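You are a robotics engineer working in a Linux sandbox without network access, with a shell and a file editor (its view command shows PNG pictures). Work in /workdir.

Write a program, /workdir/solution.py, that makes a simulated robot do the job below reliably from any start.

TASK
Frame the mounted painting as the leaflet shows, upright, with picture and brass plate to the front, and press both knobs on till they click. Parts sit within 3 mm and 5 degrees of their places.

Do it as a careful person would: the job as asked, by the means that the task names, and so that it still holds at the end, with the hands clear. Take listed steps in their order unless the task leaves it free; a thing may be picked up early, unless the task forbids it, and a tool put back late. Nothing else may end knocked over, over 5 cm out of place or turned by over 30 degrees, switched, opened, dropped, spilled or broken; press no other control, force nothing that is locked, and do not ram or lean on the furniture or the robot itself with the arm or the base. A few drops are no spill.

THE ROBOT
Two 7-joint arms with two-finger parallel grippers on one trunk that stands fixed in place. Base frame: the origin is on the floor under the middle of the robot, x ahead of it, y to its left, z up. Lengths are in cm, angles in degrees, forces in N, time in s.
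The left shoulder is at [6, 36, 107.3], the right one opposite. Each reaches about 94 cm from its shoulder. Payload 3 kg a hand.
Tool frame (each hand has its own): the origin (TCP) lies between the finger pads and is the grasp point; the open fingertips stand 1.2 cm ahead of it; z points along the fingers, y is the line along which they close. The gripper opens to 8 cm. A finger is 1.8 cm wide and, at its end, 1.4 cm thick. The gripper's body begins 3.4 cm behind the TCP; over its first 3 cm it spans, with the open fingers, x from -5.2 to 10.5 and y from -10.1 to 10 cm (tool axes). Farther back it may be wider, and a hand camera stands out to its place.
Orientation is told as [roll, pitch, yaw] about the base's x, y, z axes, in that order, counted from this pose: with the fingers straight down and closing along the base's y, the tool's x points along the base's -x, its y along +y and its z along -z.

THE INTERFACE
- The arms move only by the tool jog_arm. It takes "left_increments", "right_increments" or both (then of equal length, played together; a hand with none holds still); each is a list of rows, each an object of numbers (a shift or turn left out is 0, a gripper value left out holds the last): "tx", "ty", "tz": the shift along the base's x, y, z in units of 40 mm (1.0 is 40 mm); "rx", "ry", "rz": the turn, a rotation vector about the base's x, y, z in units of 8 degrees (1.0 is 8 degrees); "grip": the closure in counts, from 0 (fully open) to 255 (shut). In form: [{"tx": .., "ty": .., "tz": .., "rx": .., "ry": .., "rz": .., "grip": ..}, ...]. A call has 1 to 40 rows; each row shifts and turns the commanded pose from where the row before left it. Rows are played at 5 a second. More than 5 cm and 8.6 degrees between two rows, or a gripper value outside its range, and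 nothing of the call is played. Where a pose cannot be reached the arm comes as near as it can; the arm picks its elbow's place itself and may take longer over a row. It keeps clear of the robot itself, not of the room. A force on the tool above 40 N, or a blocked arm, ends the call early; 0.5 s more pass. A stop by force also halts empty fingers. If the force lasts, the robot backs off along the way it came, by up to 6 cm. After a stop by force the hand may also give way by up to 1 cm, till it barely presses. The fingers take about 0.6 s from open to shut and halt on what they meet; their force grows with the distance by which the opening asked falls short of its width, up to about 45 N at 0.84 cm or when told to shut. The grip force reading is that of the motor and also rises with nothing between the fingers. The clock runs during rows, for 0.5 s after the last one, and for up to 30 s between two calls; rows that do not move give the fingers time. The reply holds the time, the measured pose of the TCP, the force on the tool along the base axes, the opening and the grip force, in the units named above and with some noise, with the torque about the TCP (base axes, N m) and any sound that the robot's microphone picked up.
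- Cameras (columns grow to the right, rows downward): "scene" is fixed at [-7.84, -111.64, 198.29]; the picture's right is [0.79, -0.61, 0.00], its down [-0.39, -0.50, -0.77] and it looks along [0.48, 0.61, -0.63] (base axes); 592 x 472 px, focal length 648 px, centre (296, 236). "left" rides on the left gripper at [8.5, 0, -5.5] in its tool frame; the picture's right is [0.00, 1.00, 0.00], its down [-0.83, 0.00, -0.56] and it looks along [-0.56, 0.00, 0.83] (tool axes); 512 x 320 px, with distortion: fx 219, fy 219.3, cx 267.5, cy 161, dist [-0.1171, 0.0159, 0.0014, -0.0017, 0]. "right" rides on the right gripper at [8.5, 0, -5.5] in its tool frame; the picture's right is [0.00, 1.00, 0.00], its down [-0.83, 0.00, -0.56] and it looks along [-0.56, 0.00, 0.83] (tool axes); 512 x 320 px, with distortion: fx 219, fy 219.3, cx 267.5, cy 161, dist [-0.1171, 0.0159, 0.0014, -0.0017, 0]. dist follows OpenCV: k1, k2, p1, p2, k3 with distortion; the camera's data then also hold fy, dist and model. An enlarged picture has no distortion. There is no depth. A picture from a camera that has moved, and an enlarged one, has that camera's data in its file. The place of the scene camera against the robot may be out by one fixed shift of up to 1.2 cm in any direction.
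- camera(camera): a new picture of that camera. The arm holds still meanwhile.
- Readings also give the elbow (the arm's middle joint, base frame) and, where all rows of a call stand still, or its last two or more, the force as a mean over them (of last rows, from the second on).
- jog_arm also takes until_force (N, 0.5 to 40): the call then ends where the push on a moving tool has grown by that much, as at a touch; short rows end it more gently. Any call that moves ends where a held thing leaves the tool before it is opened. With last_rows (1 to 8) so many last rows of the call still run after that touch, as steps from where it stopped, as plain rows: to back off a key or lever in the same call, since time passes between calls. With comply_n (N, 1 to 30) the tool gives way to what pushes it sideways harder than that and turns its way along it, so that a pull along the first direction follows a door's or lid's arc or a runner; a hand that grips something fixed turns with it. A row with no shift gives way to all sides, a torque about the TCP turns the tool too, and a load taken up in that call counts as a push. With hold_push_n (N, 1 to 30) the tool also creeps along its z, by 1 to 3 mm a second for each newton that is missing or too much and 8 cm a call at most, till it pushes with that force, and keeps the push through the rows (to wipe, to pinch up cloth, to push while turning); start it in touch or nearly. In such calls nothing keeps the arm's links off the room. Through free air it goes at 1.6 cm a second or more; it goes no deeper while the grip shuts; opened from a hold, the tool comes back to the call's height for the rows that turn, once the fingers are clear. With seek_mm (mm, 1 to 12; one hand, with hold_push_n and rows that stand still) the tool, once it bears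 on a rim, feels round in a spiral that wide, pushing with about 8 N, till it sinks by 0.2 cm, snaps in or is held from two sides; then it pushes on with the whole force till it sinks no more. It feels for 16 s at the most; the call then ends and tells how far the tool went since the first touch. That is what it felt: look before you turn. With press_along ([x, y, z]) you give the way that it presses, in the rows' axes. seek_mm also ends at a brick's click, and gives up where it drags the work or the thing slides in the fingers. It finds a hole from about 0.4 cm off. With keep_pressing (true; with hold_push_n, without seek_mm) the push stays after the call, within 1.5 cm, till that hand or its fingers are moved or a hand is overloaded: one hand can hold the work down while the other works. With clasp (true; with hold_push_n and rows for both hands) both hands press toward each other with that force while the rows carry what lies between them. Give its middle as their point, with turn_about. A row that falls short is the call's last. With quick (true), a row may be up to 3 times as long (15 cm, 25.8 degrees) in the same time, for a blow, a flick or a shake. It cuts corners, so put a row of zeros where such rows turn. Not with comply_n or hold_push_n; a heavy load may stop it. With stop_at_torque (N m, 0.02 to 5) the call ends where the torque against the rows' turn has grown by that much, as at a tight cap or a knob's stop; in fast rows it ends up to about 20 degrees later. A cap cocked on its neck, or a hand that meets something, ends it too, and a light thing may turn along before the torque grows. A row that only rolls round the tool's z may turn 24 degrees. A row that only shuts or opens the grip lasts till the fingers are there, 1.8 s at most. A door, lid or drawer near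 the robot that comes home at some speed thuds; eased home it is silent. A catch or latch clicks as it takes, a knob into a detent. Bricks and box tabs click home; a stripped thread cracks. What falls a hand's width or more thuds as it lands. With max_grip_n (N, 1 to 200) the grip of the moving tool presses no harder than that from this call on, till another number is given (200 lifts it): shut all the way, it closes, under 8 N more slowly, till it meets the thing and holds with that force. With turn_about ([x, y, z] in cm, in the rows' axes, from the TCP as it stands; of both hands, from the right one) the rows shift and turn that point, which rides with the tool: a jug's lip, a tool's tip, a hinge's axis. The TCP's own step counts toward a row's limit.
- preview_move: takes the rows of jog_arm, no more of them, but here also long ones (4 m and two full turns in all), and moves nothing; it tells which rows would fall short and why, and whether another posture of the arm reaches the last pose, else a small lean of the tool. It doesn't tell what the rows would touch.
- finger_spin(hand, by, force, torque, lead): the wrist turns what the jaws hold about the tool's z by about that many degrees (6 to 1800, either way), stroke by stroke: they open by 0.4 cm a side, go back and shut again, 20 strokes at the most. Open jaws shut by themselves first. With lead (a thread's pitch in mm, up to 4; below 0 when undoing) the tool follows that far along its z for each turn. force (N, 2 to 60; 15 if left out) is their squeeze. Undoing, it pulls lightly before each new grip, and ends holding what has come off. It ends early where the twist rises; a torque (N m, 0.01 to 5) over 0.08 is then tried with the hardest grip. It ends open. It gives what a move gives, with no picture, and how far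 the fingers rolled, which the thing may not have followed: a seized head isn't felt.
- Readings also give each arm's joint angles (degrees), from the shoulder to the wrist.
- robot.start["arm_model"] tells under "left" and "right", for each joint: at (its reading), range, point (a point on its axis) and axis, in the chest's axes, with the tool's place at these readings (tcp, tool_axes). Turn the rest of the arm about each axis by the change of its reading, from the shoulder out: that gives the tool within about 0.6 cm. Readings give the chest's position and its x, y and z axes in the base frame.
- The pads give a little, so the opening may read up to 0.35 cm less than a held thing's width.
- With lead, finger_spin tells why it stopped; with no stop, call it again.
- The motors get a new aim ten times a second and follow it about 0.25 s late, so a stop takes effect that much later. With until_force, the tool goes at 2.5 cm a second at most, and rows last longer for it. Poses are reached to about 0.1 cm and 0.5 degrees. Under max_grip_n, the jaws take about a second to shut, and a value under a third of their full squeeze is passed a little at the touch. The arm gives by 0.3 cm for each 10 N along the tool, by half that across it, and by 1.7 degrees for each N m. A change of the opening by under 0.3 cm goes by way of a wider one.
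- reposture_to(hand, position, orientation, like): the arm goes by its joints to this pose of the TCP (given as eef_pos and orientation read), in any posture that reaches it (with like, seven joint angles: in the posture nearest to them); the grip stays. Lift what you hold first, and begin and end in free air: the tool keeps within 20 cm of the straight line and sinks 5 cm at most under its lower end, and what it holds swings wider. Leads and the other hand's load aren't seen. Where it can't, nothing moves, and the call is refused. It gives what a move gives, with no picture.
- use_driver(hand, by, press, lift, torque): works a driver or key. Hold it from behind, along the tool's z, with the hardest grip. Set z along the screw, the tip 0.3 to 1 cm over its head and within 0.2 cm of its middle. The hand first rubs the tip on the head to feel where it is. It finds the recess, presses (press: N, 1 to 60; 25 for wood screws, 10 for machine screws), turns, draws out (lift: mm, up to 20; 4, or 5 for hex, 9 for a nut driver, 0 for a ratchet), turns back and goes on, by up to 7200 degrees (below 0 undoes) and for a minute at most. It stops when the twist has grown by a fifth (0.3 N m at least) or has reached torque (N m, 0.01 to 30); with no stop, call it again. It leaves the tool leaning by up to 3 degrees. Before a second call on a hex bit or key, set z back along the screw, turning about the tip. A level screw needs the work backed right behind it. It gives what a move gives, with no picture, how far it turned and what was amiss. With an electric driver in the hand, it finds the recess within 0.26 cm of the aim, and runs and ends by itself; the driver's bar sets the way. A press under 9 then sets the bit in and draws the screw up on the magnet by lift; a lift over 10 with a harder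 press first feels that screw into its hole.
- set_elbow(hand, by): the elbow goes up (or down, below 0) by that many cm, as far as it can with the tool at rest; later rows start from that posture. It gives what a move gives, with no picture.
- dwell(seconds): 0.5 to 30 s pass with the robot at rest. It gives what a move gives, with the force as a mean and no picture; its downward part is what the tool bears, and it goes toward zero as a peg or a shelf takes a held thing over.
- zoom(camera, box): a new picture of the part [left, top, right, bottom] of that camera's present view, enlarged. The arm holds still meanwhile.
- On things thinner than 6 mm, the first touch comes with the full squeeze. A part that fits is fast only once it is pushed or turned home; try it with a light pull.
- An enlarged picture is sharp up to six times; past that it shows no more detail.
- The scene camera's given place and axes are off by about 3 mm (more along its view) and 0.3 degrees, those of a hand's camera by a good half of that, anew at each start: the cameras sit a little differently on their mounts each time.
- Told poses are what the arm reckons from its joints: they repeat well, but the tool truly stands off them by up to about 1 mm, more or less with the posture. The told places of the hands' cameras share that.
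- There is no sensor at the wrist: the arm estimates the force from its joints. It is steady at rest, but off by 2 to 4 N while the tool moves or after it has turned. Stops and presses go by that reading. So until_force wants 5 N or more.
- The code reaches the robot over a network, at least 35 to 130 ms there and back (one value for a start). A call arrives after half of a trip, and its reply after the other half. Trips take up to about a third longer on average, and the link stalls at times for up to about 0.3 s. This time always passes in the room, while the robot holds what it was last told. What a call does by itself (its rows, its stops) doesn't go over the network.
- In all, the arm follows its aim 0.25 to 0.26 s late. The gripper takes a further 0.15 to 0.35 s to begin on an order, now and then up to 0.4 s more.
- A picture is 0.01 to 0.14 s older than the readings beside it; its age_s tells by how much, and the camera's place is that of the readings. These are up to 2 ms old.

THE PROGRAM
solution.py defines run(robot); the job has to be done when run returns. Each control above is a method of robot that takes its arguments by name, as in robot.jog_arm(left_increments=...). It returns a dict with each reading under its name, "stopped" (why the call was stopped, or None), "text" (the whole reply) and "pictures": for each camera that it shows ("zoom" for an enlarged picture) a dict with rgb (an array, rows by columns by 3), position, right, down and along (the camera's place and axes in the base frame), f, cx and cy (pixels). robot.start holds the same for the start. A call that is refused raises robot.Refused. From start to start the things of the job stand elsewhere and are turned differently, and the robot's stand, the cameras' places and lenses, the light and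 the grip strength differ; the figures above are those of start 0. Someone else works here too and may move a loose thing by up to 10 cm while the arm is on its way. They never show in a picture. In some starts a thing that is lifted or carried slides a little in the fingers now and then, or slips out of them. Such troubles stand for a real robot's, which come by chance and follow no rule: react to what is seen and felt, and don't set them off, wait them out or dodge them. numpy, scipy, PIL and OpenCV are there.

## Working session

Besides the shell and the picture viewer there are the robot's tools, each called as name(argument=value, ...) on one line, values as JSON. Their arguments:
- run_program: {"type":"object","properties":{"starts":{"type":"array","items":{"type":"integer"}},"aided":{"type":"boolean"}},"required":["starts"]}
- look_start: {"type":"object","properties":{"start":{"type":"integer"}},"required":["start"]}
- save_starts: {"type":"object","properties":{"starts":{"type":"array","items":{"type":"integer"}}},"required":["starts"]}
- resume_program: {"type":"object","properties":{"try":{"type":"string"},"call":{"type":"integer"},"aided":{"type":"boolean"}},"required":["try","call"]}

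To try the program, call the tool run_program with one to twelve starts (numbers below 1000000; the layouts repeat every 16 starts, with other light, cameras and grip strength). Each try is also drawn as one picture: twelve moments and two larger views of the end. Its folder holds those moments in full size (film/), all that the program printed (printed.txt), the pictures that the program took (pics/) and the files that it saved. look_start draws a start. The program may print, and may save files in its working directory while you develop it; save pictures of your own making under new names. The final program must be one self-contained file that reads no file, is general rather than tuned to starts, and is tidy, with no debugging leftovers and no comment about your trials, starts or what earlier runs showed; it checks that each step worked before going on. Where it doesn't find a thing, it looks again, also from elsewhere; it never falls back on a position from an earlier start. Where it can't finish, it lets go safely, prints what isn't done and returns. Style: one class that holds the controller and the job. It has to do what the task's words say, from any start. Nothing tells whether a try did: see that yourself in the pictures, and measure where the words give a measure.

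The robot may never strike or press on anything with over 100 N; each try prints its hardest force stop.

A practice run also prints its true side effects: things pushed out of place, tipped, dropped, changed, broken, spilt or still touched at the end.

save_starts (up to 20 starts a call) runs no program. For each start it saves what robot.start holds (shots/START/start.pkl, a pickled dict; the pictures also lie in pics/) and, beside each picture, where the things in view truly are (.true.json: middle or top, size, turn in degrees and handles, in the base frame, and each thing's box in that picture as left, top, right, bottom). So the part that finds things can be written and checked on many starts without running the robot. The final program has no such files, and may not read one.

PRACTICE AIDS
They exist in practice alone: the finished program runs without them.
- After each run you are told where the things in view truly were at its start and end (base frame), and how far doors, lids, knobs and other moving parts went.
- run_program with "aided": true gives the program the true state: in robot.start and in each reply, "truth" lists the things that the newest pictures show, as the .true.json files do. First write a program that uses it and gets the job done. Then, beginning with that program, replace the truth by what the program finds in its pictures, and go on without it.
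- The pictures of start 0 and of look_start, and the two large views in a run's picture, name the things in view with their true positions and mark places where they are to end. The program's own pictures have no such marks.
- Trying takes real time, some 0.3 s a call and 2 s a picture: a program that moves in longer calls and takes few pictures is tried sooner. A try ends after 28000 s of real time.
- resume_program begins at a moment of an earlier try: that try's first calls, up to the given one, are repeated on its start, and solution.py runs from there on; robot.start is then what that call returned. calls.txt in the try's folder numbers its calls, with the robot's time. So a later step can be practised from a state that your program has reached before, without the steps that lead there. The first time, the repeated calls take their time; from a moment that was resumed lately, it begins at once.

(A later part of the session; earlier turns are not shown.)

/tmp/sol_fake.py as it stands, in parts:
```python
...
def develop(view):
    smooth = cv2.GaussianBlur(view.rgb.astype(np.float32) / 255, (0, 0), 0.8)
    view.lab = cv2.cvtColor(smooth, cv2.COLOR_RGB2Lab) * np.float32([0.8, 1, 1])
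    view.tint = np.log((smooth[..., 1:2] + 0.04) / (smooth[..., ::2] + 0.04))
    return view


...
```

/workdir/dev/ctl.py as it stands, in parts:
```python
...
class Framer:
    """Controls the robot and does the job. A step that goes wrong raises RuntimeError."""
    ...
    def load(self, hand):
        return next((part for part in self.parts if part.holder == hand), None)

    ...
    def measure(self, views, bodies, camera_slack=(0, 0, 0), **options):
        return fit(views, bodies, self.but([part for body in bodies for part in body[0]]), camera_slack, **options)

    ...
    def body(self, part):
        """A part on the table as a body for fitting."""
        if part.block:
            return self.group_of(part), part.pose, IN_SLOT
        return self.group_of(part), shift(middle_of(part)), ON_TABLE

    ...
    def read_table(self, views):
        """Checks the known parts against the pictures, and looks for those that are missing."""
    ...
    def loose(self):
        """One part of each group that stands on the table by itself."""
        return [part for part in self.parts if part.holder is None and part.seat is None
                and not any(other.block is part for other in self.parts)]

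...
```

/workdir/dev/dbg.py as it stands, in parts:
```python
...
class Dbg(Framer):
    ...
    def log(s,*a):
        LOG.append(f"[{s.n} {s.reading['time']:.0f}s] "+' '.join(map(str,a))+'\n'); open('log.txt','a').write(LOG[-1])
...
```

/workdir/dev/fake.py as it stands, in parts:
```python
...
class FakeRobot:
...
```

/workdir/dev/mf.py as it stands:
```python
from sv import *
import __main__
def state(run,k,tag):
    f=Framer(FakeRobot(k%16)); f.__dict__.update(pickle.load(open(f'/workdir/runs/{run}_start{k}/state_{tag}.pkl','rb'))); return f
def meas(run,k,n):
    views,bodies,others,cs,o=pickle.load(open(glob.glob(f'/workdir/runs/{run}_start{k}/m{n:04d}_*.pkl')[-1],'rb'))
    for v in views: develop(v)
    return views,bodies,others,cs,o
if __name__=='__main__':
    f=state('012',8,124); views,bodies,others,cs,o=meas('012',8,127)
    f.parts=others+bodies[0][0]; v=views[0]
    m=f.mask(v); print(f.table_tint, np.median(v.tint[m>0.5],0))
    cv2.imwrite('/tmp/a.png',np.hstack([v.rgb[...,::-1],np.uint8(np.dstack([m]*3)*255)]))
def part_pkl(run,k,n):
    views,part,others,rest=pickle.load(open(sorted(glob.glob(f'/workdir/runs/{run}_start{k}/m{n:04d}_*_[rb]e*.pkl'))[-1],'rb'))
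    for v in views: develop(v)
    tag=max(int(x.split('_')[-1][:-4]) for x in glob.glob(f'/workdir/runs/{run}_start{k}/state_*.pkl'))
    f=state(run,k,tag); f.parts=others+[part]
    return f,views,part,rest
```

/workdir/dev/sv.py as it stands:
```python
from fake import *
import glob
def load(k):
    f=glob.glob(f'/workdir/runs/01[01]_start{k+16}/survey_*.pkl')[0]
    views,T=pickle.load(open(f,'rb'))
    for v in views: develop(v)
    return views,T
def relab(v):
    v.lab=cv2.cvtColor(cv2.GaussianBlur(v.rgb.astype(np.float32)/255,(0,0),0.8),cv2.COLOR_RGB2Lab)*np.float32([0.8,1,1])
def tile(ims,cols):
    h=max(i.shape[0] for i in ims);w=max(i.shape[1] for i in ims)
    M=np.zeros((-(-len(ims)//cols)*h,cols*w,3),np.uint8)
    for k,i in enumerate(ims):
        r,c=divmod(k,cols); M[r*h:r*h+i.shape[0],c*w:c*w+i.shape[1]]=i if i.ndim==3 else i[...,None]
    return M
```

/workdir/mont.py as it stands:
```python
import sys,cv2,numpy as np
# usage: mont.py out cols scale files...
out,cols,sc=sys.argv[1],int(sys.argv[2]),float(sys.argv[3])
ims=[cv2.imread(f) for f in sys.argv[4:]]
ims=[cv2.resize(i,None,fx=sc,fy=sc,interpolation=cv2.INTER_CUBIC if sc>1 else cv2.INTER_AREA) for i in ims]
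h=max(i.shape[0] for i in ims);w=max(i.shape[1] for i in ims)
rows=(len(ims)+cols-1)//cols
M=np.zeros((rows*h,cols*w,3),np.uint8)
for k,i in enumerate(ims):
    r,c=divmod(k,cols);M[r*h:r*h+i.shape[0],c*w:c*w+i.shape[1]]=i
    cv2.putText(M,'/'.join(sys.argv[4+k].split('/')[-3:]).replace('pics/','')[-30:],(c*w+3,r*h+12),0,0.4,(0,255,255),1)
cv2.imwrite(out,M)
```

```bash
cd /workdir/runs; cat > /workdir/dev/lg <<'E'
#!/bin/bash
# lg run start from to [width]
sed 's/array//g; s/  */ /g; s/the force on the tool changed by as much as was asked.*/TOUCH/; s/until_force/uf/' /workdir/runs/$1_start$2/log.txt | awk -v a=$3 -v b=$4 '{n=substr($1,2)+0; if(n>=a&&n<=b) print}' | grep -v -E "STATE" | cut -c1-${5:-170}
E
chmod +x /workdir/dev/lg; L=/workdir/dev/lg; $L 016 35 20 125 | grep -v SURVEY; echo; $L 016 34 20 187 | grep -E "rail|NOTE|TROUBLE"| cut -c1-150; cd 016_start35; python3 ../../mont.py /tmp/a.png 3 0.8 $(ls m*rail*.jpg | head -4) ../016_start37/m0027*jpg ../016_start34/m0027*jpg
```

```text
[23 36s] === park rail [ 63.8 -17.18 75.7 ]
[23 36s] grip rail right (0, 0) [0. 0. 1.5] 0.2
[27 68s] m0027_001_rail_refind 0.41 [-0.03 0.28 -0. 0. -0. 0.08] up 1.0
[29 73s] jog right {'uf': 9} [63.79, -16.95, 76.47] F [0.8, 1.9, 0.6] w 5.6 []
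[30 73s] m0030_002_rail_still 0.27 97 [-0.12 -0.11 -0. 0. 0. 0.61]
[31 76s] TROUBLE the fingers missed the rail ['place_plinth', 'park', 'park', 'pick', 'grip', 'grip']
[56 113s] === park rail [ 63.82 -17.21 75.7 ]
[56 113s] grip rail right (0, 0) [0. 0. 1.5] 0.2
[60 120s] m0060_003_rail_refind 0.21 [0. 0. 0. 0. 0. 0.] up 1.0
[60 120s] TROUBLE the rail is not where it was ['place_plinth', 'park', 'park', 'pick', 'grip', 'grip', 'refind', 'hush', 'refind']
[85 159s] === park rail [ 63.83 -17.2 75.7 ]
[85 159s] grip rail right (0, 0) [0. 0. 1.5] 0.2
[89 166s] m0089_004_rail_refind 0.44 [-0.05 0.29 -0. 0. -0. 0.34] up 1.0
[91 170s] jog right {'uf': 9} [63.71, -16.88, 76.44] F [1.5, 1.4, -0.2] w 5.6 []
[92 170s] m0092_005_rail_still 0.24 98 [-0.13 -0.08 0. 0. 0. -0.17]
[93 173s] TROUBLE the fingers missed the rail ['place_plinth', 'park', 'park', 'pick', 'grip', 'grip']
[117 208s] === park rail [ 63.81 -17.19 75.7 ]
[117 208s] grip rail right (0, 0) [0. 0. 1.5] 0.2
[121 215s] m0121_006_rail_refind 0.44 [ 0.11 0.28 -0. 0. -0. -0.62] up 1.0
[123 219s] jog right {'uf': 9} [63.93, -16.9, 76.44] F [-0.3, -0.2, 0.0] w 5.6 []
[124 219s] m0124_007_rail_still 0.32 96 [ 0.1 -0.06 0. 0. -0. 0.18]
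[125 222s] TROUBLE the fingers missed the rail ['place_plinth', 'park', 'park', 'pick', 'grip', 'grip']

[23 38s] === park rail [ 60.32 -17.67 75.7 ]
[23 38s] grip rail right (0, 0) [0. 0. 1.5] 0.2
[27 66s] m0027_001_rail_refind 0.1 [ 0. 0. -0. -0. 0. 0.] up 1.0
[27 66s] TROUBLE the rail is not where it was ['place_plinth', 'park', 'park', 'pick', 'grip', 'grip', 'refind', 'hush', 'refind']
[109 198s] === park rail [ 59.43 -20.52 75.7 ]
[109 198s] grip rail right (0, 0) [0. 0. 1.5] 0.1
[115 205s] m0115_011_rail_refind 0.93 [ 0.06 -0.29 -0. -0. 0. 0.45] up 1.0
[118 209s] m0118_012_rail_still 0.77 95 [ 0.05 0.04 -0. 0. -0. -0.21]
[119 211s] hold right rail at [0. 0.04 1.48] z [-0. 0. -1.] w 3.51 tool [ 59.45 -20.76 76.48] q [ 13. 33. 3. 124. -4. 23. -58.]
[121 214s] TROUBLE the rail slipped out of the right hand ['place_plinth', 'park', 'park', 'pick', 'glide', 'check_loads']
[147 258s] === park rail [ 59.29 -20.65 75.7 ]
[147 258s] grip rail right (0, 0) [0. 0. 1.5] 0.2
[151 268s] m0151_013_rail_refind 0.89 [ 0.06 -0.25 -0. -0. 0. 0.51] up 1.0
[154 273s] m0154_014_rail_still 0.68 95 [ 0.04 0. -0. 0. -0. -0.15]
[155 275s] hold right rail at [0. 0.07 1.49] z [-0. -0. -1.] w 3.51 tool [ 59.29 -20.82 76.49] q [ 11. 33. 4. 124. -6. 23. -58.]
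[156 277s] TROUBLE there is no room for the rail ['place_plinth', 'park', 'park']
[181 320s] NOTE ['heard: thud']
[187 327s] TROUBLE no hand can get at the post ['install', 'install', 'present', 'fetch', 'pick', 'grip', 'grip']
```

View /tmp/a.png

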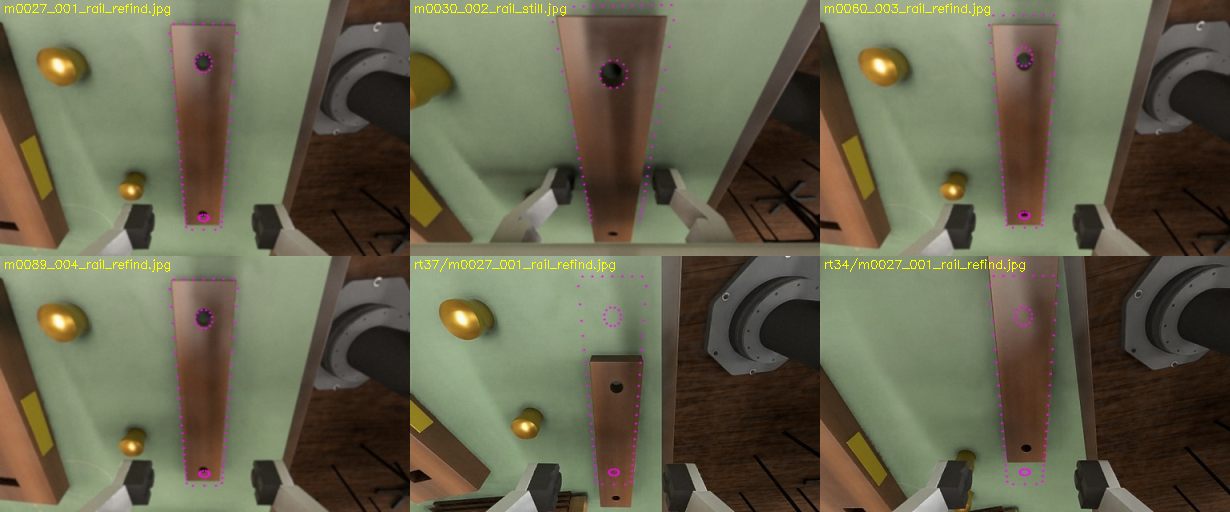

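```bash
cd /workdir/dev; export OMP_NUM_THREADS=1 OPENBLAS_NUM_THREADS=1
cat > k.py <<'E'
from mf import *
for run,k in (('016',32),('016',37),('015',1),('015',5),('016',35)):
    fn=sorted(glob.glob(f'../runs/{run}_start{k}/survey_*.pkl'),key=lambda s:(len(s),s))[0]
    views,parts,tint=pickle.load(open(fn,'rb')); [develop(v) for v in views]
    f=Framer(FakeRobot(k%16)); old=[v.pose for v in views]; of=[v.focal for v in views]
    f.read_table(views)
    for v,o,g in zip(views,old,of): v.pose=o; v.focal=g
    m,ch=f.measure(views,[f.body(p) for p in f.loose()],(0.3,0.25,0.003))
    print(k,{h:np.r_[v[:3],np.degrees(v[3:6]),v[6]*100] for h,v in ch.items()})
    print('   ',[l[l.index("{'left"):].strip().replace('array','') for l in open(f'../runs/{run}_start{k}/log.txt') if "{'left'" in l])
f,views,p,rest=part_pkl('016',35,27)
print(f.measure(views,[f.body(p)],(0.3,0.25,0.003)))
E
python3 k.py
```

```text
32 {'left': array([-0.08, -0.2 ,  0.36, -0.14,  0.19,  0.12, -0.68]), 'right': array([-0.13, -0.  , -0.26,  0.12, -0.16,  0.05,  0.38])}
    ["{'left': ([ 0.14, -0.09,  0.  ,  0.04, -0.14,  0.36,  0.17]), 'right': ([-0.19,  0.15, -0.04,  0.55, -0.23,  0.29,  0.26])}"]
37 {'left': array([ 0.06, -0.04,  0.2 , -0.14,  0.07, -0.15, -0.19]), 'right': array([ 0.3 , -0.1 ,  0.34, -0.17, -0.27, -0.13, -0.68])}
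    ["{'left': ([ 0.16, -0.01, -0.08, -0.05, -0.14,  0.11,  0.36]), 'right': ([ 0.27,  0.06, -0.14,  0.08, -0.29,  0.11,  0.26])}"]
1 {'left': array([-0.04,  0.01,  0.16, -0.13,  0.06,  0.24,  0.39]), 'right': array([-0.07,  0.05, -0.38,  0.04, -0.03,  0.01,  0.09])}
    ["{'left': ([-0.04,  0.12,  0.33,  0.1 ,  0.04,  0.37,  0.51]), 'right': ([ 0.05, -0.07, -0.39, -0.12, -0.23, -0.01,  0.3 ])}"]
5 {'left': array([ 0.12,  0.05, -0.13, -0.03, -0.01, -0.18,  0.19]), 'right': array([-0.08, -0.  , -0.08, -0.28,  0.18, -0.23,  0.04])}
    ["{'left': ([ 0.28,  0.06, -0.05,  0.13, -0.37,  0.12,  0.37]), 'right': ([-0.11, -0.06,  0.01, -0.35,  0.26,  0.14,  0.22])}"]
35 {'left': array([-0.05, -0.16,  0.09, -0.05, -0.07, -0.25,  0.43]), 'right': array([-0.06,  0.05, -0.57,  0.01,  0.09, -0.02, -0.08])}
    []
([(np.float64(0.8965717923319747), 111)], {'right': array([ 0.01,  0.29, -0.55,  0.  , -0.  , -0.  , -0.  ])})
```

```bash
L=/workdir/dev/lg; $L 016 32 160 330 150| grep -v -E "SURVEY|fit m|uf': 8" | head -60; $L 016 37 405 460 200 | grep -v -E "SURVEY|fit m"
```

```text
[165 282s] m0165_021_post_best 0.79 [-0.04 0.03 -0.14 -0.34 -0.92 0.79] 
[169 285s] m0169_023_post_best 0.81 [ 0.08 0.17 -0.08 -0.2 0.17 0.36] 
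[171 288s] settled 2 miss [ 0.01 -0. -0.01] [ 0.18 -0.22 0.14]
[172 290s] jog right {'uf': 6} [64.7, 0.44, 95.7] F [1.0, 0.6, 1.2] w 3.19 []
[173 294s] jog right {'uf': 22} [64.79, 0.54, 94.64] F [-3.2, -0.7, 17.0] w 3.19 []
[177 297s] m0177_026_post_best 0.96 [ 0. -0.01 0.09 0.05 -0.05 -0.01] 
[177 297s] seat post [0.96 0.09]
[177 297s] === install post
[177 297s] grip post right (0, 0) [-0.43 0. 7.12] 2.4
[185 311s] m0185_027_post_refind 1.0 [ 0.08 -0.06 -0. -0. -0. -0.12] up 0.0
[187 315s] jog right {'uf': 9} [73.86, -32.71, 77.09] F [-1.2, 0.9, 1.9] w 4.4 []
[188 315s] m0188_028_post_still 0.98 76 [ 0.07 -0.02 -0. -0. -0. -0.01]
[189 317s] hold right post at [-0.37 0. 7.22] z [ 0.97 -0. -0.26] w 2.19 tool [ 73.86 -32.72 76.97] q [ 4. 55. -3. 77. 3. 63. 1.]
[195 327s] m0195_029_post_best 1.07 [ 0.05 -0.24 -0.06 -0.11 -0.3 -1.03] 
[196 327s] ribbing (np.float64(1.0), np.float64(0.005154410462973026))
[202 338s] m0202_030_post_best 0.99 [-0.01 0.03 -0.06 0.1 0.42 -0.21] 
[204 341s] jog left {'uf': 9} [73.9, 4.64, 105.29] F [-0.4, -1.8, -0.7] w 5.67 []
[205 342s] hold left post at [ 0. 0.03 17.34] z [ 0. 0. -1.] w 3.19 tool [ 73.89 4.59 105.34] q [ -0. 34. 23. 83. 34. 57. -185.]
[219 364s] m0219_031_post_best 1.08 [-0.16 -0.04 -0.12 0.12 -1.12 -0.53] 
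[223 367s] m0223_033_post_best 1.06 [ 0.03 -0.09 -0.13 0.15 0.06 -1. ] 
[225 370s] settled 2 miss [ 0.03 -0.01 0.06] [-0.09 0.09 -0. ]
[226 372s] jog left {'uf': 6} [65.01, -13.66, 96.29] F [2.0, -2.0, -1.1] w 3.19 ['stopped in row 10 (left hand): TOUCH
[230 374s] m0230_035_post_best 1.04 [ 0.02 -0.04 -0.11 0.09 0.19 -0.52] 
[237 381s] settled 7 miss [ 0.03 0.06 -0.06] [ 0.3 -0.15 -0.2 ]
[238 384s] jog left {'uf': 6} [64.92, -13.82, 96.27] F [1.3, 1.0, 0.1] w 3.19 ['stopped in row 9 (left hand): TOUCH
[242 386s] m0242_037_post_best 1.05 [ 0.03 -0.05 -0.1 0.06 0.27 -0.14] 
[245 389s] settled 3 miss [ 0.02 0.02 -0.04] [-0.06 0.1 -0.22]
[246 392s] jog left {'uf': 6} [65.0, -13.64, 96.25] F [-0.7, 0.6, -0.5] w 3.19 ['stopped in row 9 (left hand): TOUCH
[250 393s] m0250_039_post_best 1.05 [ 0.03 -0.03 -0.09 -0.03 0.15 0.01] 
[251 395s] settled 1 miss [ 0.01 0.01 -0.01] [-0.06 -0.03 -0. ]
[252 398s] jog left {'uf': 6} [64.99, -13.73, 96.27] F [1.6, 0.6, 0.2] w 3.19 ['stopped in row 9 (left hand): TOUCH
[256 399s] m0256_041_post_best 1.05 [ 0.04 -0.08 -0.09 0.11 0.27 0.11] 
[258 402s] settled 2 miss [-0.02 -0.02 0.05] [ 0.04 -0.04 -0.17]
[259 404s] jog left {'uf': 6} [65.01, -13.74, 96.26] F [0.5, -0.5, 1.8] w 3.19 ['stopped in row 10 (left hand): TOUCH
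[263 406s] m0263_043_post_best 1.04 [-0.01 -0.05 -0.1 0.08 0.22 0.12] 
[266 410s] settled 3 miss [ 0.01 -0.03 0.04] [ 0.12 -0.05 0.22]
[267 412s] jog left {'uf': 6} [65.0, -13.69, 96.28] F [0.3, -1.6, 1.3] w 3.19 ['stopped in row 9 (left hand): TOUCH
[271 414s] m0271_045_post_best 1.04 [ 0.01 -0.06 -0.08 0.08 -0.05 -0.54] 
[278 422s] settled 7 miss [-0.04 -0.04 -0.06] [-0.01 -0.08 -0.29]
[279 424s] jog left {'uf': 6} [64.95, -13.9, 96.42] F [-1.2, 0.0, 0.9] w 3.19 ['stopped in row 8 (left hand): TOUCH
[283 425s] m0283_047_post_best 1.04 [ 0.05 -0.03 -0.11 0.04 0.11 -0.92] 
[286 429s] settled 3 miss [-0. -0.03 0.01] [-0.08 0.25 0.36]
[287 432s] jog left {'uf': 6} [65.13, -13.7, 96.28] F [0.5, -0.9, 1.3] w 3.19 ['stopped in row 10 (left hand): TOUCH
[289 433s] TROUBLE the post won't go in ['install', 'install', 'start_in']
[305 456s] === install post
[311 464s] m0311_049_post_best 1.08 [ 0. -0.06 -0.13 -0.05 0.14 2.25] 
[315 467s] m0315_051_post_best 1.08 [-0.02 -0.12 -0.07 0.18 0.08 0.15] 
[322 474s] settled 7 miss [0.04 0.11 0.01] [-0.13 -0.08 0.16]
[323 477s] jog left {'uf': 6} [65.06, -13.6, 95.69] F [-4.4, -1.0, 1.0] w 3.19 []
[324 481s] jog left {'uf': 22} [65.09, -13.69, 94.61] F [-0.1, 0.5, 16.2] w 3.19 []
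[328 484s] m0328_054_post_best 1.0 [-0.01 -0.06 -0.02 -0.16 -0.14 0.04] 
[328 484s] seat post [ 1. -0.02]
[328 484s] === install board
[328 484s] === slide mount [74.74 18.57 84.5 ]
[328 484s] grip mount left (0, 0) [ 0. 0. 15.9] 0.1
[406 612s] settled 6 miss [ 0.01 -0.01 -0.01] [ 0.06 -0.11 -0.22]
[407 615s] jog right {'uf': 6} [63.92, -6.79, 111.21] F [-0.4, -1.2, -0.5] w 0.16 ['stopped in row 9 (right hand): TOUCH
[409 616s] jog right {'uf': 8} [63.98, -6.76, 112.19] F [0.8, 0.6, 1.6] w 0.16 []
[411 616s] m0411_072_pane_best 1.0 [ 0.04 -0.04 0.11 0.06 -0.01 0.03] 
[414 620s] settled 3 miss [0.02 0.02 0.04] [-0.1 0.15 -0.04]
[415 622s] jog right {'uf': 6} [64.04, -6.77, 111.18] F [-0.4, -0.8, 4.2] w 0.16 []
[416 624s] jog right {'uf': 9} [64.03, -6.76, 110.96] F [-1.3, -0.8, -0.3] w 0.16 ['stopped in row 3 (right hand): TOUCH
[417 625s] jog right {'uf': 9} [64.07, -6.78, 110.78] F [0.6, 0.7, 0.7] w 0.16 ['stopped in row 3 (right hand): TOUCH
[418 626s] jog right {'uf': 9} [64.02, -6.75, 110.73] F [0.5, 0.7, -2.0] w 0.16 ['stopped in row 3 (right hand): TOUCH
[422 628s] m0422_075_pane_best 0.94 [ 0.13 -0.08 0.73 0.23 -0.06 0. ] 
[422 628s] seat pane [0.94 0.73]
[422 628s] NOTE press pane
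[428 639s] rep right {} [64.8, -6.13, 106.38] F [-0.9, 4.4, 8.0] w 0.58 ['stopped (right hand): the force on the tool passed its limit at 56 N (the readings are from after the stop); t']
[428 639s] NOTE ['stopped (right hand): the force on the tool passed its limit at 56 N (the readings are from after the stop); the commanded pose is now the measured one']
[428 639s] TROUBLE the right arm was stopped on its way ['install', 'install', 'confirm', 'press', 'press', 'travel']
[429 640s] rep right {} [58.82, -25.83, 115.79] F [0.1, -3.7, 0.7] w 0.0 ['heard: thud, thud']
[429 640s] NOTE ['heard: thud, thud']
[454 680s] NOTE press pane
[458 693s] jog right {'uf': 14} [64.11, -7.1, 96.45] F [0.8, -0.1, 1.9] w 0.0 ['stopped in row 24 (right hand): TOUCH
[460 697s] jog right {'uf': 6} [64.14, -7.03, 96.45] F [0.3, 1.5, 2.3] w 0.0 ['stopped in row 10 (right hand): TOUCH
```

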